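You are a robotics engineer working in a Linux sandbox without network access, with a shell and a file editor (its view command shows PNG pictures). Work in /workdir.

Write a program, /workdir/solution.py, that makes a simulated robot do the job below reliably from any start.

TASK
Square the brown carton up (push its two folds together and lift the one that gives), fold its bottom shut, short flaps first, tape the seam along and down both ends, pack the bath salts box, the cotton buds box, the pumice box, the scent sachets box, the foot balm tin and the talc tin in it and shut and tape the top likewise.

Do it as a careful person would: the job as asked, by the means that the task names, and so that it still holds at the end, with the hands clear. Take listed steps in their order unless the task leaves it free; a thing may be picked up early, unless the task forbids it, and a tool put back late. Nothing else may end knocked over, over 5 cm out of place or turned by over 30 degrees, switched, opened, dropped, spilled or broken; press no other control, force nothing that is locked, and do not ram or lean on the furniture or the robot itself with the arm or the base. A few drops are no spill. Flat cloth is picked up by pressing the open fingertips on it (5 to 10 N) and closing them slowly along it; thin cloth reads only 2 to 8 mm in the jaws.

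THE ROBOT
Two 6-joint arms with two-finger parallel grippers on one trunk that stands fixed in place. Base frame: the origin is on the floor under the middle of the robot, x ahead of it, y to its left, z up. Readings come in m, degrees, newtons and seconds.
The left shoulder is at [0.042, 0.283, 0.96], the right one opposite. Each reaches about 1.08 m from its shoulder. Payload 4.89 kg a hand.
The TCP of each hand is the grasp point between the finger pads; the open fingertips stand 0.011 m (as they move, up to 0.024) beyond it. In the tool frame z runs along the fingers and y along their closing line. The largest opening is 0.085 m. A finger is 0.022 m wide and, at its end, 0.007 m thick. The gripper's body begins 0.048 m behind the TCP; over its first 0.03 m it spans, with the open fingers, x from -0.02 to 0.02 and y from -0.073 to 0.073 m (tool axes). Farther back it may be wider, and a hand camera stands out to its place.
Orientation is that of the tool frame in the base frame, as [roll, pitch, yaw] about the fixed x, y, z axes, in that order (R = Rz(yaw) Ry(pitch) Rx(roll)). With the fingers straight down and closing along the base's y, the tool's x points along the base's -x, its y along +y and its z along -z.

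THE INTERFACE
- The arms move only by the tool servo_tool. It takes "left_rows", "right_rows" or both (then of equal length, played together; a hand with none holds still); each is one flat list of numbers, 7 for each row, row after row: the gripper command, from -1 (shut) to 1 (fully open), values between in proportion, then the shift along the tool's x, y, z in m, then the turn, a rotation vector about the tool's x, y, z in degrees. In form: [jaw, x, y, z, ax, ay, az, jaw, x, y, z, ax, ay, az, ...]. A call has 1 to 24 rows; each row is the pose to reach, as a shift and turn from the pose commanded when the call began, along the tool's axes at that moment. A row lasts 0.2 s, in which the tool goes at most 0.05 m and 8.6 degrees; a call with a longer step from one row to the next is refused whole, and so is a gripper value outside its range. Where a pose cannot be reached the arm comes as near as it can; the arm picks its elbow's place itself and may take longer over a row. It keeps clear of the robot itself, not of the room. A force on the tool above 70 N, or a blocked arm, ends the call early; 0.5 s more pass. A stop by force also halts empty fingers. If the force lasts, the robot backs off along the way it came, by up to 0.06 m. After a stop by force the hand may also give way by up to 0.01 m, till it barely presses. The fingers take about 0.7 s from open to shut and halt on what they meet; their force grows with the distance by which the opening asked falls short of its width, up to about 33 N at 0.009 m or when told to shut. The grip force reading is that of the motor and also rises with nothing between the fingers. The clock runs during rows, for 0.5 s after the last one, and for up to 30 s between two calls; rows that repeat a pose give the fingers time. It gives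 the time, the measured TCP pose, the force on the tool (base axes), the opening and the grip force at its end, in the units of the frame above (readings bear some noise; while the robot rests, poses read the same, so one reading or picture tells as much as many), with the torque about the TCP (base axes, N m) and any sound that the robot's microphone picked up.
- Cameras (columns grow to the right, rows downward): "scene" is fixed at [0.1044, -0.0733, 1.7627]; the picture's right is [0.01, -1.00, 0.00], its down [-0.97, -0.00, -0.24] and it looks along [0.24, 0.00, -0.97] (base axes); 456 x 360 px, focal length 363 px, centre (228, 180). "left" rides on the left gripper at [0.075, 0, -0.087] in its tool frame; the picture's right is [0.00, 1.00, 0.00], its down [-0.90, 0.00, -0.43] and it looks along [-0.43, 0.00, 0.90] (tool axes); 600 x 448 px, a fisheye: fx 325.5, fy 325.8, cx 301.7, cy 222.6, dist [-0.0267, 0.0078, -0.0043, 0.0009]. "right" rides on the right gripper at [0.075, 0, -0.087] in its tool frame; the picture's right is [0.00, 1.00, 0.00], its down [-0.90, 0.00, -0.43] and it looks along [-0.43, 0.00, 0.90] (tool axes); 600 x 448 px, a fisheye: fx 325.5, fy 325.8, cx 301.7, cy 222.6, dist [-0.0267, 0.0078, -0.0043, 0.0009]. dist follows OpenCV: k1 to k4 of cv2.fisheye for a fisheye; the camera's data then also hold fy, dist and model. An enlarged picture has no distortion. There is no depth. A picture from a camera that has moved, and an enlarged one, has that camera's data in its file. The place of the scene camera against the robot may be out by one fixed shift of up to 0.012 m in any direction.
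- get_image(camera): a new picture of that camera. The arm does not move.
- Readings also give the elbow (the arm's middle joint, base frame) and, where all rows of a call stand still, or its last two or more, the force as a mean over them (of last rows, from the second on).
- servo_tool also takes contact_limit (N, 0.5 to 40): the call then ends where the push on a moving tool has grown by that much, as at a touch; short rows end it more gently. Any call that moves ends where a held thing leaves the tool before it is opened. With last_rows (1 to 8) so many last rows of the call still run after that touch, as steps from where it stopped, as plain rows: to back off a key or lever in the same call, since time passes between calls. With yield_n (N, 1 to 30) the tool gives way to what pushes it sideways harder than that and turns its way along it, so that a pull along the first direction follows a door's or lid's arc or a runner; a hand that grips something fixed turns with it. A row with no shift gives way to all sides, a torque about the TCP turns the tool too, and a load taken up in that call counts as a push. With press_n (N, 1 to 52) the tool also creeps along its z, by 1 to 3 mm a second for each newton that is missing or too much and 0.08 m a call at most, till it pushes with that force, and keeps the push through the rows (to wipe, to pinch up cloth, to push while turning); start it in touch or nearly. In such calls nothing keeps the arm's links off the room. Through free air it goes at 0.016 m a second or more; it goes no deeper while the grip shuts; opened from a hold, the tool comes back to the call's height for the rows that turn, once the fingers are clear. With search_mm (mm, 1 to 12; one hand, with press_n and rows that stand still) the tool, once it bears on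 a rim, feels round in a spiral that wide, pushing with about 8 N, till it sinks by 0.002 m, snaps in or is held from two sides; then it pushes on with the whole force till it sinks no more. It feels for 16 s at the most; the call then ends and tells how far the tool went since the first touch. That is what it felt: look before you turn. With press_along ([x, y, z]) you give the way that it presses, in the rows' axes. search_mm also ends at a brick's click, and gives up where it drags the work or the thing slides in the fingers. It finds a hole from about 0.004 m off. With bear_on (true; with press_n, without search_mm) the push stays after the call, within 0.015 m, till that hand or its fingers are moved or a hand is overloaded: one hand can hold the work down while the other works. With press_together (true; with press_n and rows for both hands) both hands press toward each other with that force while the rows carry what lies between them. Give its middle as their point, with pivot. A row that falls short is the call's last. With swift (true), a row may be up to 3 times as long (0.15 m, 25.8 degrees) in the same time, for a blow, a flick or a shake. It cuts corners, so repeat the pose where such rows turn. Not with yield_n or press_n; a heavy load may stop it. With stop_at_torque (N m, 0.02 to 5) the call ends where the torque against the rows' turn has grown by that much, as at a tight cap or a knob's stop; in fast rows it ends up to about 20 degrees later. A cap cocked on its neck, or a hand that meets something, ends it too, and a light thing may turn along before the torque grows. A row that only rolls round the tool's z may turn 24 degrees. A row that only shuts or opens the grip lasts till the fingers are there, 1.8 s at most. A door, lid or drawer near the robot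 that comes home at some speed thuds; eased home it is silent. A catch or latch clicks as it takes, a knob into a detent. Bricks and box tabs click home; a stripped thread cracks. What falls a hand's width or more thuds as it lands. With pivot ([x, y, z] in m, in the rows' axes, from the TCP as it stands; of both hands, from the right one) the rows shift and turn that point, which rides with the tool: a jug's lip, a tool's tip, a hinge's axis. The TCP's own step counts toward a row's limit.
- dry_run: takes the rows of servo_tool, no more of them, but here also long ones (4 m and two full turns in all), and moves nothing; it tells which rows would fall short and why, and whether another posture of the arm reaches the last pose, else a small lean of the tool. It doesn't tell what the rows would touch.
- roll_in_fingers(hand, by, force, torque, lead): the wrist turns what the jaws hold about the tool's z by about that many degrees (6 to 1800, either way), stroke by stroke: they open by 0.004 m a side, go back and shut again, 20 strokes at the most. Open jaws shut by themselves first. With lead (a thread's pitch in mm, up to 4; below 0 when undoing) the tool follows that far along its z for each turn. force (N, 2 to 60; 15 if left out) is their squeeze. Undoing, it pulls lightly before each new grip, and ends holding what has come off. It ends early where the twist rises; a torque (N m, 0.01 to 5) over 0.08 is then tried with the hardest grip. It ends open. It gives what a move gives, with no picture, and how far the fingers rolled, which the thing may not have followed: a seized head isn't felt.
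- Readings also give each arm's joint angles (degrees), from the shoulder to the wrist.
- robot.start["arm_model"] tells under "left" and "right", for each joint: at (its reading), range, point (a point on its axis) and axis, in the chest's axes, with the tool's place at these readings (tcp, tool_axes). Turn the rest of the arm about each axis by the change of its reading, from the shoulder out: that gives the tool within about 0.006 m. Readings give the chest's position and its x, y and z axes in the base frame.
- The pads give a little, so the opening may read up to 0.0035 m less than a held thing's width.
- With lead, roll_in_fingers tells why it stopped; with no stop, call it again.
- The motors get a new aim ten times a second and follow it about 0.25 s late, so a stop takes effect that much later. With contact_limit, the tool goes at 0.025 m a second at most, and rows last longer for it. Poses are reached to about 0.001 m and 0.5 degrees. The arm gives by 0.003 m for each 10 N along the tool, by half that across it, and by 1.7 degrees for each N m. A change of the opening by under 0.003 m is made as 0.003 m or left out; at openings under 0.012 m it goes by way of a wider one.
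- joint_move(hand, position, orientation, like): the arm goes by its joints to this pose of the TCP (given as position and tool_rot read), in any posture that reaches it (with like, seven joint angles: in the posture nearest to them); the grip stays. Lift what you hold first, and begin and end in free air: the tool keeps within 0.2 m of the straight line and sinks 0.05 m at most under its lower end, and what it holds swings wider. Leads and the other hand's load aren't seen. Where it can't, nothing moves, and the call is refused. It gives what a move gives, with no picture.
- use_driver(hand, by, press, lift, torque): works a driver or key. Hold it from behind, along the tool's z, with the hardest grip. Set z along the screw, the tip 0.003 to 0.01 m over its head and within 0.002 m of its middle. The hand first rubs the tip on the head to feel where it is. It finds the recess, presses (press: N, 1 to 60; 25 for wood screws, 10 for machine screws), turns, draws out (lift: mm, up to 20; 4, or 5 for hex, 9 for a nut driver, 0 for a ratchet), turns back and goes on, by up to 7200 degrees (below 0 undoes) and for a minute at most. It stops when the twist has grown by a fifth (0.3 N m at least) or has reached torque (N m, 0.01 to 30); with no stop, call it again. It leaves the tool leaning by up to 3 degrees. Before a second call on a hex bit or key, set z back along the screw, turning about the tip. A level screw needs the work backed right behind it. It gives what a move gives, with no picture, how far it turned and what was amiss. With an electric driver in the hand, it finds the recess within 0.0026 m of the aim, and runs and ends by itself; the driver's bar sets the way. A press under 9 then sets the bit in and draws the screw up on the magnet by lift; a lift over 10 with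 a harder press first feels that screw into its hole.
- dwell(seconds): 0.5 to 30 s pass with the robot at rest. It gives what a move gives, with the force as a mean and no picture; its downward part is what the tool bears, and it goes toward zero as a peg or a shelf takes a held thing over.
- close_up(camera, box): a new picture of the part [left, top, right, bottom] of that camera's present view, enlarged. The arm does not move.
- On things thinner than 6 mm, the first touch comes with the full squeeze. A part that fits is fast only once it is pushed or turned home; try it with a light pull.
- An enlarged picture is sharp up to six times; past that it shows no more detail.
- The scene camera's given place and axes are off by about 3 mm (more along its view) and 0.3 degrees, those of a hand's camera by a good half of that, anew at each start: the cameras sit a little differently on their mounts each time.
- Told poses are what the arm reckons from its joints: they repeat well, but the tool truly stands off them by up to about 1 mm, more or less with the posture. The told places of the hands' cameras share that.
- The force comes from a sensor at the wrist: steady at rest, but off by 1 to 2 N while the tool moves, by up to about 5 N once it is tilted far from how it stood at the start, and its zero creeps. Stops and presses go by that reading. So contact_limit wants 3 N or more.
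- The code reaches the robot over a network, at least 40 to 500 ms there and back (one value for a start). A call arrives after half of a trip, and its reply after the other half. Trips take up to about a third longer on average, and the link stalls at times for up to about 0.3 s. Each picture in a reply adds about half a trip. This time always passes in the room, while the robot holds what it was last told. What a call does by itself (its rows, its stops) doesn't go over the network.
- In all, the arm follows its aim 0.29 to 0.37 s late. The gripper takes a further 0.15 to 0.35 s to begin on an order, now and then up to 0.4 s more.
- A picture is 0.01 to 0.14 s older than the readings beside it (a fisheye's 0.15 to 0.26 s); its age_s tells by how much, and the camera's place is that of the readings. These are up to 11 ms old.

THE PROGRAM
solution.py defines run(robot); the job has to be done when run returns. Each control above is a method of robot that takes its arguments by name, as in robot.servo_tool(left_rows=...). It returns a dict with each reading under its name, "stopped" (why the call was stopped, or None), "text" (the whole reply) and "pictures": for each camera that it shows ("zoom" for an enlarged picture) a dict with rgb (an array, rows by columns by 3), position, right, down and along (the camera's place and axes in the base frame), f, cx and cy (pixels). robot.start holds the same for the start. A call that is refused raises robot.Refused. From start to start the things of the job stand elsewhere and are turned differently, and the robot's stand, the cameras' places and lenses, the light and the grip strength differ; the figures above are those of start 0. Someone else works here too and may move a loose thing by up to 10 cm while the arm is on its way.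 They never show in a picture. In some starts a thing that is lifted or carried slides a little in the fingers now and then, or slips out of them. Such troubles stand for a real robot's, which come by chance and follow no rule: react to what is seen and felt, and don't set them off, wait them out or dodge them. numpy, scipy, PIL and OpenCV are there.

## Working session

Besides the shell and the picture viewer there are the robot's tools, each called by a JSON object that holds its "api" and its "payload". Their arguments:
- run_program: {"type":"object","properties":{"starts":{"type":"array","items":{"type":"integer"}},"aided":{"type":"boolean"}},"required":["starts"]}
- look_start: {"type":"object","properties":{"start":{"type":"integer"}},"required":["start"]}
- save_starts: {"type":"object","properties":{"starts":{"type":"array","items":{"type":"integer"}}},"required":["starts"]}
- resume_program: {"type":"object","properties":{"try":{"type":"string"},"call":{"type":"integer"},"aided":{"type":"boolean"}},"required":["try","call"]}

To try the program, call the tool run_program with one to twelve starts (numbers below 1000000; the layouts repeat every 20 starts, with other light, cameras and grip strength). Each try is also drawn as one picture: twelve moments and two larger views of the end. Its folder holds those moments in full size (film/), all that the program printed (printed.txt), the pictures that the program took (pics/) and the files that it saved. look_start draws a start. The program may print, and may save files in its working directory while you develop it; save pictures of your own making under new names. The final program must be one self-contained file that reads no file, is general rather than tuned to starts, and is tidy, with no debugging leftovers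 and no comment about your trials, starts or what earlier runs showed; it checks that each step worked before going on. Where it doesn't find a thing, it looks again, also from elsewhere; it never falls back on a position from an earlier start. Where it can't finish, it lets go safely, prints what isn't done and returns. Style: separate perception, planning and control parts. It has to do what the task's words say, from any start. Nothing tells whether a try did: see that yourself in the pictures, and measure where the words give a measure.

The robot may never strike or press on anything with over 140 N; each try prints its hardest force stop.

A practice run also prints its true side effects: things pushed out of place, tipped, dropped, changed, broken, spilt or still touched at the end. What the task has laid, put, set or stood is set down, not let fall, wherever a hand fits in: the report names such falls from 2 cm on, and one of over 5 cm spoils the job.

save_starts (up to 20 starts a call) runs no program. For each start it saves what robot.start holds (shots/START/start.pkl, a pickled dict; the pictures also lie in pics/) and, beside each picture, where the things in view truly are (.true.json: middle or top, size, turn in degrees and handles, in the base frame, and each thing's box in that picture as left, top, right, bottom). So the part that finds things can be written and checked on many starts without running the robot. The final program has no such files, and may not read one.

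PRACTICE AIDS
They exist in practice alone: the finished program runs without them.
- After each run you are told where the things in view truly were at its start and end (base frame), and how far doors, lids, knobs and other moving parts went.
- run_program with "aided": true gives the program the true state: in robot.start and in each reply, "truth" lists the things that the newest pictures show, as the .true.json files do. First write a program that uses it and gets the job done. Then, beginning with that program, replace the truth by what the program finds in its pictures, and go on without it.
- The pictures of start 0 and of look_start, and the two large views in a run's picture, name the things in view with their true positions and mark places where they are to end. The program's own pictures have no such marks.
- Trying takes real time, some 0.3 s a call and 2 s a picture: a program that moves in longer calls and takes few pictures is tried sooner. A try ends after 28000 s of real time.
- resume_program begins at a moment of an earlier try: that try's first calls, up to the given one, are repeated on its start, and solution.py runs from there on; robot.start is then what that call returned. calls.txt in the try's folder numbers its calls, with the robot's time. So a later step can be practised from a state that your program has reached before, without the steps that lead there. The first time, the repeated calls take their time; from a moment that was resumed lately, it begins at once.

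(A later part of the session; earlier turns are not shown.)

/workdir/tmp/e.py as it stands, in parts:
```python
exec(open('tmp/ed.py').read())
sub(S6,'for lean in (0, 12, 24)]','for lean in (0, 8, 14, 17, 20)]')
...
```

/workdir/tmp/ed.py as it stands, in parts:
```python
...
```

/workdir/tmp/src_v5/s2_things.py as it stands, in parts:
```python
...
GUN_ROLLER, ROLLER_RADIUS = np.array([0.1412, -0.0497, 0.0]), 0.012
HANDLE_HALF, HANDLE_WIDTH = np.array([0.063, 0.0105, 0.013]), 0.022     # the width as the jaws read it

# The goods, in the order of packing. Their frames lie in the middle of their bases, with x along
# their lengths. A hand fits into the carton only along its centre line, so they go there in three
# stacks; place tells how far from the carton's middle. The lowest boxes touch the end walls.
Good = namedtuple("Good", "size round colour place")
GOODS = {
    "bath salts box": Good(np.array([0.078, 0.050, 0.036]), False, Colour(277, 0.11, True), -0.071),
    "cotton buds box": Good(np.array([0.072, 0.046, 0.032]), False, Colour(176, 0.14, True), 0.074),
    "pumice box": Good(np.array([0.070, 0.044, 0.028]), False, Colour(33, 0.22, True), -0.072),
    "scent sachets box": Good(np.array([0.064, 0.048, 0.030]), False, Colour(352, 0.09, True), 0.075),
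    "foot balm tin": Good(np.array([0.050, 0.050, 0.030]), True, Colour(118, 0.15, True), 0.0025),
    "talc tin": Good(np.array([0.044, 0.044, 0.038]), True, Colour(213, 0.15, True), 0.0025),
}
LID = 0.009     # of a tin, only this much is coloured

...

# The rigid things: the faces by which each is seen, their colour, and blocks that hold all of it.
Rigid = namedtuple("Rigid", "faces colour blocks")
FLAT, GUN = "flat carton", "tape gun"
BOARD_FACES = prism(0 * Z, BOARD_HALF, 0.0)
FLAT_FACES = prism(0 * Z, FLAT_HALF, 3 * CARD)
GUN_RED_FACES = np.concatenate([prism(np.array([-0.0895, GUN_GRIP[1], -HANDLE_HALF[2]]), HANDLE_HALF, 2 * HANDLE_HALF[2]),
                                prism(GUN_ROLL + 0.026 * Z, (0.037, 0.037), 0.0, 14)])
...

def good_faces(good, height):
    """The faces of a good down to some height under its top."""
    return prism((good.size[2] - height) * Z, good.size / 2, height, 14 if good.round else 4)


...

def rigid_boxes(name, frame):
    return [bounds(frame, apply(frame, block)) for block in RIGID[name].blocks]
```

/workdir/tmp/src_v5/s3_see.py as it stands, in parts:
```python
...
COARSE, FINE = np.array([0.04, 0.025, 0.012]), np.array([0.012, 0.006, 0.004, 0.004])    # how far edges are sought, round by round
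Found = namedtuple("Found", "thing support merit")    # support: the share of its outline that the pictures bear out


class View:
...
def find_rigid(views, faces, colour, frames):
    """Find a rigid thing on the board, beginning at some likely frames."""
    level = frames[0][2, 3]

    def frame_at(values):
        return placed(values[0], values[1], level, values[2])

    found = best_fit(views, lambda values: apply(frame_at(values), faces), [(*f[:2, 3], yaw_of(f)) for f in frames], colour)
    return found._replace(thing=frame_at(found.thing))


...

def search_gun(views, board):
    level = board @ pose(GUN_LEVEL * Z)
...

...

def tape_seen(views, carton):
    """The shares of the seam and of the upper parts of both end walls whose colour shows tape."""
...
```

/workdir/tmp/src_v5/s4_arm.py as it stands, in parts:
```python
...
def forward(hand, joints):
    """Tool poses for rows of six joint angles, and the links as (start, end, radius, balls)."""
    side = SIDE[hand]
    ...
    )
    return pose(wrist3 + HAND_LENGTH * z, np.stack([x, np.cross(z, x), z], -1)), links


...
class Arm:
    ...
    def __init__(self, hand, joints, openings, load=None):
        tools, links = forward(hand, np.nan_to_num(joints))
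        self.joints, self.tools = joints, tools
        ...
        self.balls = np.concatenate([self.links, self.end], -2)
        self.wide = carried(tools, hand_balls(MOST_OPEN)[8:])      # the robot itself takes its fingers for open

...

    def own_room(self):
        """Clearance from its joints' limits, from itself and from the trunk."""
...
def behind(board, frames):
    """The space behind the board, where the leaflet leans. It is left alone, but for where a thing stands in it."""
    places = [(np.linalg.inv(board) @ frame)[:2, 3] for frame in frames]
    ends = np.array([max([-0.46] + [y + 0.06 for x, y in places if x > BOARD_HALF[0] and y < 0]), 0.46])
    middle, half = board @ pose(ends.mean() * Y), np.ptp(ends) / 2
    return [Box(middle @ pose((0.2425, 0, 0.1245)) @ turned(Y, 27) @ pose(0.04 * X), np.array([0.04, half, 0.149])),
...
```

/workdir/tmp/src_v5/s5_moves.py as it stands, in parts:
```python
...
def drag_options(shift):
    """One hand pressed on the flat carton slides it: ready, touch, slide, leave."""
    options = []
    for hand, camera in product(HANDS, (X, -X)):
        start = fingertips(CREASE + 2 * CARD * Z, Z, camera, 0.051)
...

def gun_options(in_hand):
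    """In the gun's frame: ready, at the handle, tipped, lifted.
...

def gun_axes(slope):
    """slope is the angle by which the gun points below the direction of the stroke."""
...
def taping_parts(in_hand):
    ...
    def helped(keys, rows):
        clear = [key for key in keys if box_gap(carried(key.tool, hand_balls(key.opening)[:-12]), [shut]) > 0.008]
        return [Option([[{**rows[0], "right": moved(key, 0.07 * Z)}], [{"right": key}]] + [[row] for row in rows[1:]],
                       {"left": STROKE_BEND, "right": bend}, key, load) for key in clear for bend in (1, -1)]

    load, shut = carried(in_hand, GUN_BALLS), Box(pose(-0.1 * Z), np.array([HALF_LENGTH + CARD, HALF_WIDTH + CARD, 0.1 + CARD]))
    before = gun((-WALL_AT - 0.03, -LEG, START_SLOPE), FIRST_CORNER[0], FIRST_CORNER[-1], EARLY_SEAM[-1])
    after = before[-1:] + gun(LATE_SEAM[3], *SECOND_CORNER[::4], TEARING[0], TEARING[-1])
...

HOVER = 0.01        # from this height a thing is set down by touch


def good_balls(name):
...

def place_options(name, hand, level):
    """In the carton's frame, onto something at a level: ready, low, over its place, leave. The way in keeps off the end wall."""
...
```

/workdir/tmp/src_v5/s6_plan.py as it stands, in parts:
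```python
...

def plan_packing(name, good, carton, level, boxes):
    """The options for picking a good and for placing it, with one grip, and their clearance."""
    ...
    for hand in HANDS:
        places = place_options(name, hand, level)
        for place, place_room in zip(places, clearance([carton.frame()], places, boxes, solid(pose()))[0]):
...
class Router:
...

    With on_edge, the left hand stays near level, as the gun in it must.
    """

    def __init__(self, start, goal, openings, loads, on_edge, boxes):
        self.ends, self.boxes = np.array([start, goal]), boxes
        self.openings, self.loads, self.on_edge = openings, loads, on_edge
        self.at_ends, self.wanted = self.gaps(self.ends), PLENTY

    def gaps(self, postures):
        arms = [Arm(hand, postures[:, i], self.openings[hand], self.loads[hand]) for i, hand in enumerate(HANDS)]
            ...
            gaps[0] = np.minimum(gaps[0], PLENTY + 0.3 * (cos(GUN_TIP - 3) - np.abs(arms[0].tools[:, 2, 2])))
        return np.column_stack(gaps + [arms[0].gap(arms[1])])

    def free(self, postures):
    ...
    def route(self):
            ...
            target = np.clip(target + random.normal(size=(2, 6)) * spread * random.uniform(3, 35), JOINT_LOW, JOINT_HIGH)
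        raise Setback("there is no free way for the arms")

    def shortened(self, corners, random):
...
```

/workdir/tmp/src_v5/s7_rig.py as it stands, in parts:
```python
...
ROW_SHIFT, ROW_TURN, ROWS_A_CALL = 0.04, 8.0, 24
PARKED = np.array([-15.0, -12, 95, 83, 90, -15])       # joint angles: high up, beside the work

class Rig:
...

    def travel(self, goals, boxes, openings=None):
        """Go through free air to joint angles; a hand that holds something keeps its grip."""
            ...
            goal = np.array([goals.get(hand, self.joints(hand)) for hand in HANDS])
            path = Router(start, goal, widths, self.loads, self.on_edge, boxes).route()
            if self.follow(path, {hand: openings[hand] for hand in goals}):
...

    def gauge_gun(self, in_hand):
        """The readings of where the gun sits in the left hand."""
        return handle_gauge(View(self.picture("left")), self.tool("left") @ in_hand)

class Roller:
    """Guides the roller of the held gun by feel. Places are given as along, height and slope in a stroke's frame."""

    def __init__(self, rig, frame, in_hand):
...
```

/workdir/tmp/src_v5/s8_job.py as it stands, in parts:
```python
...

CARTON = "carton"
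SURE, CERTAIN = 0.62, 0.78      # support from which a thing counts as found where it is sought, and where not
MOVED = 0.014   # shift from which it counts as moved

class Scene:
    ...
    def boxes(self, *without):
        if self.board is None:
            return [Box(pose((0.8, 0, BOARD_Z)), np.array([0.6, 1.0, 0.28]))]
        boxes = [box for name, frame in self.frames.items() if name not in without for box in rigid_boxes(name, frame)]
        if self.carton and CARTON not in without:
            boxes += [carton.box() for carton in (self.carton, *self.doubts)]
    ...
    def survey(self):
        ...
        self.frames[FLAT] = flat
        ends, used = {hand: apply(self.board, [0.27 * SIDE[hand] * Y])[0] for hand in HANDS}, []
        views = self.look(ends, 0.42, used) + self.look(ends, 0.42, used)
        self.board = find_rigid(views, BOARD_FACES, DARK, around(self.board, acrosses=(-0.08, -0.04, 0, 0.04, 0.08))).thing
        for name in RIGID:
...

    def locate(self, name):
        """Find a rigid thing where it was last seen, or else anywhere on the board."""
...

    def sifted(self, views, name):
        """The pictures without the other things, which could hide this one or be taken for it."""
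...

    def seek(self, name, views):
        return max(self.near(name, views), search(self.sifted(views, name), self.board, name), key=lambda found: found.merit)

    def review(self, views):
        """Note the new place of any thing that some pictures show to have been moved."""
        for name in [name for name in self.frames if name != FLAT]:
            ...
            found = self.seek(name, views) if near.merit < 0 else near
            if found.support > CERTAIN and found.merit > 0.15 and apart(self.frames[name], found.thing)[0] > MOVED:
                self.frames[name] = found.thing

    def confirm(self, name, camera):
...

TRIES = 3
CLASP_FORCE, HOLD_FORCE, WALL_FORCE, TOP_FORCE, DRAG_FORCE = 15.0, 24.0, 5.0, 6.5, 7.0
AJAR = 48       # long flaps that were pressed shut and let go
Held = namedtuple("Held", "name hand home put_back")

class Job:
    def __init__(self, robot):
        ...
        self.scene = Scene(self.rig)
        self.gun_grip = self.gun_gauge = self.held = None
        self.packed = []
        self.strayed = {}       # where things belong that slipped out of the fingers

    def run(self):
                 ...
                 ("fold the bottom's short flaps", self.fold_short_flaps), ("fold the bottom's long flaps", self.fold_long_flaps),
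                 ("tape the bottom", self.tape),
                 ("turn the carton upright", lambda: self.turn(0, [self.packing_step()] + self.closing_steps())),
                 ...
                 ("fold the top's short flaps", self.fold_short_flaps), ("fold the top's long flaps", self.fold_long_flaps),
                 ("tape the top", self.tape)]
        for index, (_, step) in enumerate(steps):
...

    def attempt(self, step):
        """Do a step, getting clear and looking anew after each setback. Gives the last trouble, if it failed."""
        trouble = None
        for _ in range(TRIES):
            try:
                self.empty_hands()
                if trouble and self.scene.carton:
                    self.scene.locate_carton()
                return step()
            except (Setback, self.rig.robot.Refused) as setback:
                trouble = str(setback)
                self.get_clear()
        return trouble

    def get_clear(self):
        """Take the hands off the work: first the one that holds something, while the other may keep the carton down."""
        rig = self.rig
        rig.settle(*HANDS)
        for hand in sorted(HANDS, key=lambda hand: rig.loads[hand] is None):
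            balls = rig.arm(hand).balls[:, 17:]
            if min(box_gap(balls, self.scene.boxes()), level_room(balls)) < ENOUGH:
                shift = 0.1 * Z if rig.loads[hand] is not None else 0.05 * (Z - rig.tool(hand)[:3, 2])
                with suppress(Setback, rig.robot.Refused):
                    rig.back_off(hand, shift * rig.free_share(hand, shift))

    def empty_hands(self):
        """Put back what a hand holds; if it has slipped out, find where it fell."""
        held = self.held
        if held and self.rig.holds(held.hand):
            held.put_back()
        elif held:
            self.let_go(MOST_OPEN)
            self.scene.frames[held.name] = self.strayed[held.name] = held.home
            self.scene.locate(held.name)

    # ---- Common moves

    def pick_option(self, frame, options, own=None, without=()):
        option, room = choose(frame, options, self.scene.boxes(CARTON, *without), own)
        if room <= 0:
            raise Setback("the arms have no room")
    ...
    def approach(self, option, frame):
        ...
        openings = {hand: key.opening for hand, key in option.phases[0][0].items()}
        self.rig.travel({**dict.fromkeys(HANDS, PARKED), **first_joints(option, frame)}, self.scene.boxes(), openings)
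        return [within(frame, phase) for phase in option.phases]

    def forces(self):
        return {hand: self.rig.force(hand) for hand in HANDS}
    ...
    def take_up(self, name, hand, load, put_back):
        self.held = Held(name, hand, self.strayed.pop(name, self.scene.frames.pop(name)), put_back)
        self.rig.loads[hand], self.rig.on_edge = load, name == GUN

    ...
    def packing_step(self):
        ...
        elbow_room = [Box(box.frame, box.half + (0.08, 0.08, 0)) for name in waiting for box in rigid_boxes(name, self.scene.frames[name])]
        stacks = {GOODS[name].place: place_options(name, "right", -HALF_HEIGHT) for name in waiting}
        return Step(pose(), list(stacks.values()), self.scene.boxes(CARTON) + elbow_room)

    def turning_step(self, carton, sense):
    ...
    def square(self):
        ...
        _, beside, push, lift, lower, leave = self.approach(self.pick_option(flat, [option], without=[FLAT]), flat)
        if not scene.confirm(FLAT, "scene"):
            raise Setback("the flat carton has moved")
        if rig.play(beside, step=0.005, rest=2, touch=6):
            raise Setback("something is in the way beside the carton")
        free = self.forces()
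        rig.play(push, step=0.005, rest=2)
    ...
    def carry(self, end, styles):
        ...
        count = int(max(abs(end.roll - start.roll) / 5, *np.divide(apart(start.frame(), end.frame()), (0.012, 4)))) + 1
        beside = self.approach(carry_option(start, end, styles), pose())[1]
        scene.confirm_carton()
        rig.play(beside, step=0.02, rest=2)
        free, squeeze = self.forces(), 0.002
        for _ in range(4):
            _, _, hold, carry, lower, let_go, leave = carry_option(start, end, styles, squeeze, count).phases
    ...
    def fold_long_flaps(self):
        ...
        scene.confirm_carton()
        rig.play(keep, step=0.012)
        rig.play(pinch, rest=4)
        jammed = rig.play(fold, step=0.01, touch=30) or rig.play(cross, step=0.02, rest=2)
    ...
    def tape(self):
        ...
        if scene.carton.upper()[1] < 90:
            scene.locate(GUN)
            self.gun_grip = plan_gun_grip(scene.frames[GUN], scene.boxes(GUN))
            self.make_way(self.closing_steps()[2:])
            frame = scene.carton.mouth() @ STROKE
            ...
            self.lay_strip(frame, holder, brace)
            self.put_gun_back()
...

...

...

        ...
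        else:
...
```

```bash
cd /workdir && cat > tmp/e45.py <<'E'
exec(open('tmp/ed.py').read())
# ---------------- things
cut(S2,"# The goods, in the order of packing.","LID = 0.009",'''# The goods, in the order of packing. Their frames lie in the middle of their bases, with x along
# their lengths. A hand fits into the carton only along its centre line, so they go there in three stacks.
Good = namedtuple("Good", "size round colour stack")
GOODS = {
    "bath salts box": Good(np.array([0.078, 0.050, 0.036]), False, Colour(277, 0.11, True), 0),
    "cotton buds box": Good(np.array([0.072, 0.046, 0.032]), False, Colour(176, 0.14, True), 1),
    "pumice box": Good(np.array([0.070, 0.044, 0.028]), False, Colour(33, 0.22, True), 0),
    "scent sachets box": Good(np.array([0.064, 0.048, 0.030]), False, Colour(352, 0.09, True), 1),
    "foot balm tin": Good(np.array([0.050, 0.050, 0.030]), True, Colour(118, 0.15, True), 2),
    "talc tin": Good(np.array([0.044, 0.044, 0.038]), True, Colour(213, 0.15, True), 2),
}
''')
cut(S2,"# The rigid things: the faces","FLAT, GUN =",'''# The rigid things: the faces by which each is seen, their colour, blocks that hold all of it, and the
# poses over the board in which it can come to rest, the proper one first.
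Rigid = namedtuple("Rigid", "faces colour blocks rests")
''')
cut(S2,"\n\ndef good_faces","def rigid_boxes",'''GUN_RESTS = [pose(height * Z) @ turned(Y, -pitch) @ turned(X, roll)
             for height, pitch, roll in ((GUN_LEVEL, 0, 0), (GUN_LEVEL, 0, 180), (0.0513, 21.8, -90), (0.045, 6.7, 90))]


def rigid_good(good):
    def faces(depth):
        return prism((good.size[2] - depth) * Z, good.size / 2, depth, 14 if good.round else 4)

    rests = [pose(), pose(good.size[1] / 2 * Z) @ turned(X, 90), pose(good.size[0] / 2 * Z) @ turned(Y, 90)]
    return Rigid(faces(LID if good.round else good.size[2]), good.colour, [faces(good.size[2])], rests[:3 - good.round])


RIGID = {FLAT: Rigid(FLAT_FACES, BROWN, [FLAT_FACES], [pose()]), GUN: Rigid(GUN_RED_FACES, RED, GUN_BLOCKS, GUN_RESTS),
         **{name: rigid_good(good) for name, good in GOODS.items()}}


''')
# ---------------- seeing
sub(S3,'''    level = frames[0][2, 3]

    def frame_at(values):
        return placed(values[0], values[1], level, values[2])
''','''    rest = np.linalg.inv(placed(*frames[0][:2, 3], 0, yaw_of(frames[0]))) @ frames[0]

    def frame_at(values):
        return placed(values[0], values[1], 0, values[2]) @ rest
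''')
sub(S3,'''    found = best_fit(views, lambda values: apply(frame_at(values), faces), [(*f[:2, 3], yaw_of(f)) for f in frames], colour)
''','''    starts = [(*frame[:2, 3], yaw_of(frame @ np.linalg.inv(rest))) for frame in frames]
    found = best_fit(views, lambda values: apply(frame_at(values), faces), starts, colour)
''')
sub(S3,'"""Find a rigid thing on the board, beginning at some likely frames."""','"""Find a rigid thing, beginning at some likely frames in which it rests alike."""')
cut(S3,"def search_gun(","def tape_seen",'''def search_resting(views, board, name, rest):
    """The gun or a good in one of its resting poses, on the board or on the table just beside it."""
    rigid, upright = RIGID[name], rest[2, 2] > 0.9
    if name != GUN:
        mark, size, count = GOODS[name].size[2] * Z, GOODS[name].size[1], 4
        yaws = range(0, 180 if upright else 360, 180 if upright and GOODS[name].round else 30)
    else:
        mark, size, count = (GUN_ROLL + 0.026 * Z, 0.055, 1) if upright else (HANDLE, 0.04, 3)
        yaws = range(0, 360, 20)
    mark = apply(rest, [mark])[0]
    places = densest(views, rigid.colour, board @ pose((0.025, 0, mark[2])), BOARD_HALF + 0.04, size, count)
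    frames = [placed(*place, yaw) @ pose(-mark) @ rest for place in places for yaw in yaws]
    found = find_rigid(views, rigid.faces, rigid.colour, frames)
    if (np.abs(np.linalg.inv(board) @ found.thing)[:2, 3] < BOARD_HALF + 0.012).all():
        return found
    return find_rigid(views, rigid.faces, rigid.colour, [pose((TABLE_Z - BOARD_Z) * Z) @ found.thing])


def search(views, board, name, fallen=False):
    """A rigid thing, wherever it lies; with fallen, in any of its resting poses."""
    if name == FLAT:
        return search_flat(views, board, BOARD_HALF)
    found = search_resting(views, board, name, RIGID[name].rests[0])
    others = [search_resting(views, board, name, rest) for rest in RIGID[name].rests[1:] if fallen and found.support < CERTAIN]
    return max([found] + others, key=lambda each: each.merit * (1.15 if each is found else 1))


class Gauge:
    """Tells from the left hand's pictures of its handle how the held gun has slid since the first of them."""

    PLACES = np.array([-0.045, -0.06, -0.075, -0.09])      # where the handle's width is read, from the grip
    TOP = GUN_GRIP + HANDLE_HALF[2] * Z

    def __init__(self, view, gun):
        self.gun = np.linalg.inv(pose(view.origin, view.axes)) @ gun
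        self.first = self.readings(view, 0.025, 0.02)

    def colours(self, view, points):
        return np.moveaxis(view.colours(apply(pose(view.origin, view.axes) @ self.gun, self.TOP + points)), -1, 0)

    def border(self, view, start, across, steps, inside, weights=1.0):
        lines = start + steps[:, None] * across + np.linspace(-0.007, 0.007, 15)[:, None, None] * np.cross(Z, across)
        signal = inside(*self.colours(view, lines))
        drop = np.maximum(np.nan_to_num(signal[:, :-16] - signal[:, 16:]), 0).mean(0) * weights
        return np.average(steps[8:-8], weights=np.maximum(drop, 1e-3) ** 6)

    def readings(self, view, likely, spread):
        """Where the handle seems to end, and how near to the camera it seems at some places."""
        along, across = np.arange(0.008, 0.04, 0.00005), np.arange(0.006, 0.016, 0.00005)
        end = self.border(view, 0 * X, X, along, lambda r, g, b: 0.8 * np.log(b + 6) - np.log(g + 6),
                          1 / (1 + ((along[8:-8] - likely) / spread) ** 2))
        widths = [sum(self.border(view, x * X, side, across, lambda r, g, b: np.maximum(r - 1.15 * g, 0)) for side in (Y, -Y))
                  for x in self.PLACES]
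        return np.append(end, np.log(widths) * (np.linalg.inv(self.gun)[2, 3] - 0.008))

    def slide(self, view):
        """The likeliest slide and turn of the gun between the pads."""
        red, green, _ = self.colours(view, np.arange(-0.02, -0.09, -0.001)[:, None] * X + np.outer((-0.005, 0, 0.005), Y)[:, None])
        gone = 0.001 * (red < 1.3 * green + 3).all(0).sum()
        if gone > 0.008:
            return pose((0.02 + gone) * X)
        change = self.readings(view, self.first[0], 0.007) - self.first
        effects = np.vstack([(1, 1.3, 0.03), np.column_stack([0 * self.PLACES, 1 + 0 * self.PLACES, self.PLACES]), np.eye(3)])
        spreads = np.array([0.001] + [0.002] * len(self.PLACES) + [0.0015, 0.0015, 0.08])
        along, rise, slope = np.linalg.lstsq(effects / spreads[:, None], np.append(change, (0, 0, 0)) / spreads, rcond=None)[0]
        return pose(GUN_GRIP + (along, 0, rise)) @ turned(Y, -np.degrees(slope)) @ pose(-GUN_GRIP)


''')
sub(S3,'''Found = namedtuple("Found", "thing support merit")    # support: the share of its outline that the pictures bear out
''','''Found = namedtuple("Found", "thing support merit")    # support: the share of its outline that the pictures bear out
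SURE, CERTAIN = 0.62, 0.78      # support from which a thing counts as found where it is sought, and where not
''')
sub(S8,"SURE, CERTAIN = 0.62, 0.78      # support from which a thing counts as found where it is sought, and where not\nMOVED = 0.014   # shift from which it counts as moved","MOVED = 0.014   # shift from which a thing counts as moved")
sub(S2,"HANDLE_HALF, HANDLE_WIDTH = np.array([0.063, 0.0105, 0.013]), 0.022     # the width as the jaws read it","HANDLE, HANDLE_HALF = np.array([-0.0895, GUN_GRIP[1], 0.0]), np.array([0.063, 0.0105, 0.013])\nHANDLE_WIDTH = 0.022    # as the jaws read it")
sub(S2,"prism(np.array([-0.0895, GUN_GRIP[1], -HANDLE_HALF[2]]), HANDLE_HALF,","prism(HANDLE - HANDLE_HALF[2] * Z, HANDLE_HALF,")
# ---------------- arm
sub(S4,'''"""Tool poses for rows of six joint angles, and the links as (start, end, radius, balls)."""''','''"""Tool poses for rows of six joint angles, the links as (start, end, radius, balls), and a box round the upper arm."""''')
sub(S4,'''    return pose(wrist3 + HAND_LENGTH * z, np.stack([x, np.cross(z, x), z], -1)), links
''','''    hull = pose((shoulder + knee) / 2 + 0.144 * inward, np.stack([upper, inward, np.cross(upper, inward)], -1))
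    return pose(wrist3 + HAND_LENGTH * z, np.stack([x, np.cross(z, x), z], -1)), links, Box(hull, np.array([0.245, 0.086, 0.072]))
''')
sub(S4,"tools, links = forward(hand, np.nan_to_num(joints))","tools, links, self.hull = forward(hand, np.nan_to_num(joints))")
cut(S4,"        self.wide = carried(tools, hand_balls(MOST_OPEN)[8:])","    def own_room",'''        self.wide = carried(tools, hand_balls(MOST_OPEN))

    def gap(self, other):
        """The robot itself takes its fingers for open and its upper arms for boxes."""
        gaps = [ball_gap(self.balls, other.balls)]
        for one, two in ((self, other), (other, self)):
            gaps += [ball_gap(one.wide, two.links), box_gap(one.links[:, 17:], [two.hull]), box_gap(one.wide, [two.hull]) - LINK_MARGIN]
        return np.minimum.reduce(gaps)

''')
cut(S4,"    places = [(np.linalg.inv(board) @ frame)","    middle, half = board",'''    places = [y for frame in frames for x, y in [(np.linalg.inv(board) @ frame)[:2, 3]] if x > BOARD_HALF[0] - 0.1 * (y > 0.2)]
    ends = np.array([max([-0.46] + [y + 0.06 for y in places if y < 0]), min([0.46] + [y - 0.1 for y in places if y > 0.2])])
''')
# ---------------- moves
sub(S5,'''        return [Option([[{**rows[0], "right": moved(key, 0.07 * Z)}], [{"right": key}]] + [[row] for row in rows[1:]],
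''','''        return [Option([[{**rows[0], "right": moved(key, 0.07 * Z)}], [{"right": moved(key, -0.007 * Z)}]] + [[row] for row in rows[1:]],
''')
sub(S5,"FIRST_CORNER[0], FIRST_CORNER[-1], EARLY_SEAM[-1])","*FIRST_CORNER[::2], EARLY_SEAM[-1])")
cut(S5,"def gun_options(in_hand):","def gun_axes",'''def gun_options(in_hand, tip=GUN_TIP):
    """In the gun's frame: ready, at the handle, tipped, lifted.

    The pads cannot hold the gun level by its handle, so it is tipped on its rim before it leaves the board.
    """
    def row(opening, height=0.0, share=0.0, yaw=0, back=0.0):
        frame = placed(*(GUN_GRIP - share * back * X), share * yaw) @ turned(X, -share * tip) @ pose(-GUN_GRIP)
        height += max(0.0, -GUN_LEVEL - apply(frame, [GUN_RIM])[0, 2])
        return {"left": Key(pose(height * Z) @ frame @ np.linalg.inv(in_hand), opening)}

    ways = [(0, 0), (25, 0), (25, 0.06), (50, 0), (50, 0.06), (25, 0.11), (50, 0.09), (70, 0.06), (50, 0.15), (-40, 0), (100, 0), (-80, 0)]
    return [Option([[row(0.055, 0.07)], [row(0.055)], [row(0.0, 0.0, share, *way) for share in np.linspace(0, 1, 16)],
                    [row(0.0, 0.07, 1, *way)]], {"left": bend}, None, carried(in_hand, GUN_BALLS)) for bend in (1, -1) for way in ways]


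def upending_options():
    """For a gun that lies upside down, in its frame: ready, at the handle, tipped till it stands on its edge, leave."""
    def mirrored(row):
        return {"left": Key(np.diag([1, 1, -1, 1]) @ row["left"].tool @ np.diag([1, -1, 1, 1]), row["left"].opening)}

    options = []
    for option in (option for lean in (0, 17) for option in gun_options(gun_in_hand(lean), 78)):
        ready, at, tip, _ = option.phases
        free = tip[-1]["left"]._replace(opening=0.06)
        leave = [{"left": moved(free, shift)} for shift in (0 * Z, -0.05 * free.tool[:3, 2], 0.08 * (Z - free.tool[:3, 2]))]
        options.append(Option([[mirrored(row) for row in phase] for phase in (ready, at, tip, leave)], option.bends))
    return options


''')
cut(S5,"def place_options(","    options = []\n    for lean, camera in product(range(-36",'''def slot(name, packed):
    """Where a good goes after those packed so far.

    The first two stacks stand against the end walls, and the way in keeps off these.
    """
    order = list(dict.fromkeys(GOODS[each].stack for each in (*packed, name)))
    lengths = [max(good.size[0] for good in GOODS.values() if good.stack == stack) for stack in order]
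    index = order.index(GOODS[name].stack)
    side = (-1, 1, 0)[index]
    place = side * (HALF_LENGTH - lengths[index] / 2) if side else (lengths[0] - lengths[1]) / 2
    level = sum(GOODS[each].size[2] for each in packed if GOODS[each].stack == GOODS[name].stack)
    return Slot(side, place, place - side * (0.015 if len(order) < 3 else 0.006), 2 * CARD - HALF_HEIGHT - CARD + level)


def place_options(name, hand, packed):
    """In the carton's frame: ready, low, over its place, leave."""
    walls = [Box(pose(side * (half + 0.05) * axis + FLAP / 2 * Z), (0.15, 0.15, HALF_HEIGHT + FLAP / 2) - 0.1 * axis)
             for side in (1, -1) for half, axis in ((HALF_LENGTH - 0.002, X), (HALF_WIDTH, Y))]
    _, place, entry, level = slot(name, packed)
    low, top = level + HOVER, HALF_HEIGHT + FLAP + 0.03
''')
sub(S5,"2 * CARD - HALF_HEIGHT - CARD + level)","CARD - HALF_HEIGHT + level)")
sub(S5,"HOVER = 0.01        # from this height a thing is set down by touch\n",'''HOVER = 0.01        # from this height a thing is set down by touch
Slot = namedtuple("Slot", "side place entry level")
''')
open(S5,'a').write('''# ---- Things that have fallen

def toppling_options(name, frame):
    """In the base frame, a fingertip lays down a thing that stands on its side: ready, beside, push, leave."""
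    if name == GUN:
        middle, thickness, height = GUN_ROLL, 2 * GUN_LEVEL, 0.033
    else:
        thickness = GOODS[name].size[2]
        middle, height = thickness / 2 * Z, np.abs(frame[2, :3]) @ GOODS[name].size / 2 - 0.009
    way, options = -frame[:3, 2], []
    for hand, camera in product(HANDS, (np.cross(Z, way), np.cross(way, Z))):
        touch = fingertips(apply(frame, [middle])[0] + height * Z - (thickness / 2 + 0.007) * way, Z, camera, 0.0)
        shifts = 0.06 * Z - 0.015 * way, -0.015 * way, thickness * way, thickness * way + 0.06 * Z
        options.append(Option([[{hand: moved(touch, shift)}] for shift in shifts], {hand: 1}))
    return options


''')
# ---------------- plan
sub(S6,"def plan_packing(name, good, carton, level, boxes):","def plan_packing(name, good, carton, packed, boxes):")
sub(S6,"places = place_options(name, hand, level)","places = place_options(name, hand, packed)")
sub(S6,'''    With on_edge, the left hand stays near level, as the gun in it must.
    """

    def __init__(self, start, goal, openings, loads, on_edge, boxes):
        self.ends, self.boxes = np.array([start, goal]), boxes
''','''    With on_edge, the left hand stays near level, as the gun in it must. With a board, loads stay over it.
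    """

    def __init__(self, start, goal, openings, loads, on_edge, boxes, board=None):
        self.ends, self.boxes, self.board = np.array([start, goal]), boxes, board
''')
sub(S6,'''        return np.column_stack(gaps + [arms[0].gap(arms[1])])
''','''        for i, load in enumerate(self.loads[hand] for hand in HANDS):
            if load is not None and self.board is not None:
                middle = apply(np.linalg.inv(self.board) @ arms[i].tools, load[:, :3]).mean(1)
                gaps[3 * i + 2] = np.minimum(gaps[3 * i + 2], 0.3 * (BOARD_HALF + 0.015 - np.abs(middle[:, :2])).min(-1))
        return np.column_stack(gaps + [arms[0].gap(arms[1])])
''')
sub(S6,'''        raise Setback("there is no free way for the arms")
''','''        if self.board is None:
            raise Setback("there is no free way for the arms")
        return Router(*self.ends, self.openings, self.loads, self.on_edge, self.boxes).route()
''')
sub(S6,'''        self.openings, self.loads, self.on_edge = openings, loads, on_edge
''','''        self.openings, self.loads, self.on_edge = openings, loads, on_edge
        if not np.isfinite(self.ends).all():
            raise Setback("a pose is out of the arms' reach")
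''')
# ---------------- rig
sub(S7,"PARKED = np.array([-15.0, -12, 95, 83, 90, -15]) ","PARKED = np.array([-30.0, -15, 80, 65, 90, -30]) ")
sub(S7,"def travel(self, goals, boxes, openings=None):","def travel(self, goals, boxes, openings=None, board=None):")
sub(S7,"self.loads, self.on_edge, boxes).route()","self.loads, self.on_edge, boxes, board).route()")
cut(S7,"\n    def gauge_gun(","\n\nclass Roller","")
# ---------------- job
cut(S8,"        ends, used = {hand: apply(self.board","        self.board = find_rigid(views, BOARD_FACES","        views = self.scan([])\n")
cut(S8,"    def locate(self, name):","    def sifted(",'''    def scan(self, used):
        """Pictures of both halves of the board."""
        ends = {hand: apply(self.board, [0.27 * SIDE[hand] * Y])[0] for hand in HANDS}
        return self.look(ends, 0.42, used) + self.look(ends, 0.42, used)

    def inspect(self, name, frame, used):
        """Look closely for a rigid thing at a likely place. Gives the pictures, if it is found."""
        target = frame[:3, 3]
        if name == FLAT:
            views = self.look(dict.fromkeys(HANDS, target), 0.42, used)
        else:
            hand = "left" if apply(np.linalg.inv(self.board), [target])[0, 1] > 0 else "right"
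            views = self.look({hand: target}, 0.36, used) + self.look({hand: target}, 0.36, used)
        found = self.seek(name, views, True)
        if found.support < SURE:
            return None
        self.frames[name] = giving_fold_ahead(views, found.thing) if name == FLAT else found.thing
        return views

    def locate(self, name):
        """Find a rigid thing where it was last seen, or else anywhere on the board."""
        used = []
        for attempt in range(TRIES):
            likely = self.seek(name, self.scan(used), True).thing if attempt else self.frames[name]
            views = self.inspect(name, likely, used[-2:])
            if views:
                return self.review(views)
        raise Setback(f"the {name} is not to be seen")

''')
sub(S8,'''    def seek(self, name, views):
        return max(self.near(name, views), search(self.sifted(views, name), self.board, name), key=lambda found: found.merit)
''','''    def seek(self, name, views, fallen=False):
        return max(self.near(name, views), search(self.sifted(views, name), self.board, name, fallen), key=lambda found: found.merit)
''')
sub(S8,'"""Note the new place of any thing that some pictures show to have been moved."""','"""Have a close look at any thing that seems in some pictures to have been moved."""')
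sub(S8,'''[0] > MOVED:
                self.frames[name] = found.thing
''','''[0] > MOVED:
                self.inspect(name, found.thing, [])
''')
sub(S8,'CARTON = "carton"\n','CARTON, TRIES = "carton", 3\n')
sub(S8,"TRIES = 3\nCLASP","CLASP")
sub(S8,'Held = namedtuple("Held", "name hand home put_back")','Held = namedtuple("Held", "name hand put_back")')
sub(S8,'''        self.gun_grip = self.gun_gauge = self.held = None
        self.packed = []
        self.strayed = {}       # where things belong that slipped out of the fingers
''','''        self.gun_grip = self.gauge = self.held = None
        self.gun_home = None    # where the gun belongs, till it is seen to be back there
        self.fallen = None      # what has slipped out of the fingers, till it is found and set right
        self.packed = []
''')
sub(S8,'''("tape the bottom", self.tape),''','''("tape the bottom", self.tape), ("put the tape gun back", self.restore_gun),''')
sub(S8,'''("tape the top", self.tape)]''','''("tape the top", self.tape), ("put the tape gun back", self.restore_gun)]''')
cut(S8,"    def attempt(self, step):","    # ---- Common moves",'''    def attempt(self, step):
        """Do a step, getting clear and looking anew after each setback. Gives the last trouble, if it failed."""
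        trouble = None
        for _ in range(TRIES + 1):
            try:
                self.empty_hands()
                if trouble and self.scene.carton:
                    self.scene.locate_carton()
                if self.fallen:
                    self.set_right(self.fallen)
                return step()
            except (Setback, self.rig.robot.Refused) as setback:
                trouble = str(setback)
                self.get_clear()
        return trouble

    def get_clear(self):
        """Take the hands off the work: first the one that holds something, while the other may keep the carton down."""
        rig = self.rig
        rig.settle(*HANDS)
        for hand in sorted(HANDS, key=lambda hand: rig.loads[hand] is None) * 3:
            balls = rig.arm(hand).balls[:, 17:]
            if min(box_gap(balls, self.scene.boxes()), level_room(balls)) < ENOUGH:
                shift = 0.08 * Z if rig.loads[hand] is not None else 0.05 * (Z - rig.tool(hand)[:3, 2])
                with suppress(Setback, rig.robot.Refused):
                    rig.back_off(hand, shift * rig.free_share(hand, shift))

    def empty_hands(self):
        """Put back what a hand holds; if it has slipped out, expect it under the hand."""
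        held = self.held
        if held and self.rig.holds(held.hand):
            held.put_back()
        elif held:
            self.fallen = held.name
            self.scene.frames[held.name] = pose((*self.rig.tool(held.hand)[:2, 3], BOARD_Z)) @ RIGID[held.name].rests[0]
            self.let_go(MOST_OPEN)

    def set_right(self, name):
        """Find a thing and, if it has fallen over, bring it to lie as it should."""
        self.fallen = name
        for _ in range(TRIES + 1):
            self.scene.locate(name)
            frame = self.scene.frames[name]
            if frame[2, 2] > 0.9:
                self.fallen = None
                return
            if frame[2, 2] < -0.9:
                self.upend_gun(frame)
            else:
                self.topple(name, frame)
        raise Setback(f"the {name} does not lie down as it should")

    def topple(self, name, frame):
        _, beside, push, leave = self.approach(self.pick_option(pose(), toppling_options(name, frame), without=[name]), pose())
        if self.rig.play(beside, step=0.01, touch=6) or self.rig.play(push, step=0.005, touch=12):
            raise Setback(f"something is in the way at the {name}")
        self.rig.play(leave)

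    def upend_gun(self, frame):
        _, at, tip, leave = self.approach(self.pick_option(frame, upending_options(), without=[GUN]), frame)
        self.grasp_handle(at)
        self.rig.play(tip)
        self.rig.grip("left", leave[0]["left"].opening)
        self.rig.play(leave, step=0.015)

''')
sub(S8,"self.scene.boxes(), openings)\n        return [within","self.scene.boxes(), openings, self.scene.board)\n        return [within")
sub(S8,'''        self.held = Held(name, hand, self.strayed.pop(name, self.scene.frames.pop(name)), put_back)
''','''        del self.scene.frames[name]
        self.held = Held(name, hand, put_back)
''')
sub(S8,'''        stacks = {GOODS[name].place: place_options(name, "right", -HALF_HEIGHT) for name in waiting}
        return Step(pose(), list(stacks.values()), self.scene.boxes(CARTON) + elbow_room)
''','''        parts = [place_options(name, "right", self.packed + waiting[:index]) for index, name in enumerate(waiting)]
        return Step(pose(), parts, self.scene.boxes(CARTON) + elbow_room)
''')
sub(S8,'''        if not scene.confirm(FLAT, "scene"):
            raise Setback("the flat carton has moved")
        if rig.play(beside, step=0.005, rest=2, touch=6):
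            raise Setback("something is in the way beside the carton")
''','''        if rig.play(beside, step=0.005, rest=2, touch=6) or not scene.confirm(FLAT, "scene"):
            raise Setback("the flat carton has moved")
''')
sub(S8,'''        beside = self.approach(carry_option(start, end, styles), pose())[1]
        scene.confirm_carton()
        rig.play(beside, step=0.02, rest=2)
        free, squeeze = self.forces(), 0.002
        for _ in range(4):''','''        self.come_beside(self.approach(carry_option(start, end, styles), pose())[1])
        free, squeeze = self.forces(), 0.002
        for _ in range(7):''')
sub(S8,'''        scene.confirm_carton()
        rig.play(beside, step=0.02)
''','''        self.come_beside(beside)
''')
sub(S8,'''    def forces(self):''','''    def come_beside(self, rows):
        if self.rig.play(rows, step=0.005, rest=2, touch=8):
            raise Setback("something is in the way beside the carton")
        self.scene.confirm_carton()

    def forces(self):''')
sub(S8,'''        rig.play(keep, step=0.012)
''','''        if rig.play(keep, step=0.012, touch=35):
            raise Setback("the short flaps do not go down")
''')
sub(S8,'''            scene.locate(GUN)
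            self.gun_grip = plan_gun_grip(scene.frames[GUN], scene.boxes(GUN))
            self.make_way''','''            self.find_gun()
            self.make_way''')
cut(S8,"    def take_gun(self):","    def hold_down(",'''    def find_gun(self):
        self.set_right(GUN)
        self.gun_grip = plan_gun_grip(self.scene.frames[GUN], self.scene.boxes(GUN))

    def grasp_handle(self, at):
        rig = self.rig
        rig.play([raised(at[0], 0.03)], step=0.02)
        if rig.play(at, step=0.005, touch=8):
            raise Setback("something is in the way at the gun's handle")
        rig.grip("left", 0.0)
        if abs(rig.opening("left") - HANDLE_WIDTH) > 0.003:
            rig.grip("left", 0.055)
            raise Setback("the handle is not in the fingers")

    def take_gun(self):
        rig, scene = self.rig, self.scene
        option = self.pick_option(scene.frames[GUN], gun_options(self.gun_grip), without=[GUN])
        self.approach(option, scene.frames[GUN])
        if not scene.confirm(GUN, "left"):
            raise Setback("the gun has moved")
        place = scene.frames[GUN]
        _, at, tip, lifted = (within(place, phase) for phase in option.phases)
        self.grasp_handle(at)
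        view = View(rig.picture("left"))
        self.gauge = Gauge(view, rig.tool("left") @ self.gun_grip)
        if self.gauge.slide(view)[0, 3] > MOVED:
            rig.grip("left", 0.055)
            raise Setback("the gun has moved")
        self.gun_home = place if self.gun_home is None else self.gun_home
        self.take_up(GUN, "left", option.load, lambda: self.put_gun_down(self.gun_home, place))
        rig.play(tip)
        rig.play(lifted, step=0.015)

    def gun_as_held(self):
        """The gun's frame in the hand, with any slide since it was taken."""
        return self.gun_grip @ self.gauge.slide(View(self.rig.picture("left")))

    def put_gun_down(self, *places):
        """Lay the gun at the first of some places that the arm has room for."""
        rig, scene = self.rig, self.scene
        ways = [(place, *choose(place, gun_options(grip), scene.boxes())) for grip in (self.gun_as_held(), self.gun_grip) for place in places]
        place, option, _ = max(ways, key=lambda way: min(way[2], 0.001))
        _, _, tip, lifted = option.phases
        tip = within(place, [raised(row, 0.003) for row in tip[::-1]])
        self.approach(option._replace(phases=[lifted]), place)
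        rig.play(tip[:1], step=0.015)
        rig.play(tip)
        self.put_down(0.055, 0.07)
        scene.frames[GUN] = place

    def restore_gun(self):
        """See that the gun lies where it was taken from."""
        for _ in range(TRIES):
            self.find_gun()
            if np.less(apart(self.gun_home, self.scene.frames[GUN]), (0.03, 18)).all():
                self.gun_home = None
                return
            self.take_gun()
            self.empty_hands()
        raise Setback("the gun does not come to lie in its place")

''')
sub(S8,"            self.put_gun_back()\n","            self.empty_hands()\n")
sub(S8,'''        hold, shut = self.approach(holder, frame)[1][0]["right"], scene.carton.folded(90, 90)
''','''        self.approach(holder, frame)
''')
sub(S8,'''        if apart(self.gun_grip, roller.in_hand)[1] > 9:
            raise Setback("the gun has turned too far in the fingers")''','''        if np.greater(apart(self.gun_grip, roller.in_hand), (0.02, 9)).any():
            raise Setback("the gun has slid too far in the fingers")''')
sub(S8,"        self.hold_down(hold)\n","        self.hold_down(frame, holder.style)\n")
sub(S8,"self.hold_down(Key(frame @ brace.style.tool, brace.style.opening))","self.hold_down(frame, brace.style)")
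sub(S8,"def hold_down(self, key):","def hold_down(self, frame, key):")
sub(S8,'''if self.rig.play([{"right": key}], step=0.012, touch=35):''','''if self.rig.play(within(frame, [{"right": key}]), step=0.012, touch=35):''')
sub(S8,"        ready = moved(brace.style, 0.05 * Z)\n","        ready, shut = moved(brace.style, 0.05 * Z), scene.carton.folded(90, 90)\n")
cut(S8,"        under = [GOODS[other]","\n    def pack_one",'''        return plan_packing(name, scene.frames[name], scene.carton, self.packed, scene.boxes(CARTON, name))
''')
sub(S8,'''        name = max(self.waiting(), key=lambda name: min(self.packing_plan(name)[2], 0.004))
        good, place = GOODS[name], self.take_good(name)
''','''        name = max(self.waiting(), key=lambda name: (min(self.packing_plan(name)[2], 0.004), abs(slot(name, self.packed).side)))
        place, between = self.take_good(name), not slot(name, self.packed).side
''')
sub(S8,"(0, 0.007, -0.007)","(0, 0.006, -0.006)")
sub(S8,"shift * good.round +","shift * between +")
sub(S8,"self.put_down(good.size[1] + 0.008","self.put_down(GOODS[name].size[1] + 0.008")
sub(S8,'''                break
            scene.locate(name)
        else:
            raise Setback(f"the {name} does not stay''','''                break
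            self.set_right(name)
        else:
            raise Setback(f"the {name} does not stay''')
sub(S8,'''            rig.play([{hand: moved(at[hand], HOVER * Z, rig.aim[hand].opening)}], step=0.015)
''','''            rig.play([{hand: moved(at[hand], HOVER * Z, rig.aim[hand].opening)}], step=0.005, touch=5)
''')
E
python3 tmp/e45.py && cat build.py tmp/pt.py | head -60
```

```text
#!/usr/bin/env python3
"""build.py final | build.py [from=RUN:STEP,RUN:STEP] [last=N] [halt=0/1] [extra=file]"""
import sys,glob,base64,pickle,py_compile
src=''.join(open(f).read() for f in sorted(glob.glob('src/s[1-8]_*.py')))
if sys.argv[1:]!=['final']:
    a=dict(x.split('=') for x in sys.argv[1:]); states=[(0,0,None)]
    for f in a['from'].split(',') if 'from' in a else []:
        run,first=f.split(':'); d,=glob.glob('runs/%03d_*'%int(run)) if '_' not in run else ['runs/'+run]
        raw=open(f'{d}/state{first}.pkl','rb').read(); call=pickle.loads(raw)[-1]
        t=[float(l.split()[1]) for l in open(d+'/calls.txt') if l.split()[0]==str(call)][0]
        states.append((t,int(first),base64.b64encode(raw).decode())); print('resume',d,'call',call)
    src+='\nLAST, HALT, STATES = %s, %s, %r\n'%(a.get('last',99),a.get('halt',0),states)+open('dev/wrap.py').read()
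    if 'extra' in a: src+=open(a['extra']).read()
open('solution.py','w').write(src); py_compile.compile('solution.py')
exec(open('tmp/P.py').read())
import pickle
L=json.load(open('tmp/layouts.json'))
def balls_of(r):
    out=[]
    for h in HANDS:
        a=Arm(h,np.delete(r[h+'_joint angles'],2),r[h+'_opening']); out+= [a.links,a.end]
    return np.concatenate(out)
def draw(view,faces,im=None,col=(0,255,0)):
    if im is None: im=np.nan_to_num(view.rgb[:,:,::-1],nan=60).astype(np.uint8).copy()
    for poly in view.project(outline(faces).reshape(len(faces),-1,3)): cv2.polylines(im,[np.int32(np.clip(poly,-3000,3000)*16)],True,col,1,cv2.LINE_AA,4)
    return im
def loadpic(f):
    d=json.load(open(f[:-4]+'.json')); d['rgb']=cv2.imread(f)[:,:,::-1].copy(); return d
def err(frame,t,sym=180):
    return '%.0f,%.0f,%.1f'%((frame[0,3]-t['centre'][0])*1e3,(frame[1,3]-t['centre'][1])*1e3,(yaw_of(frame)-t['yaw']+sym/2)%sym-sym/2)
```

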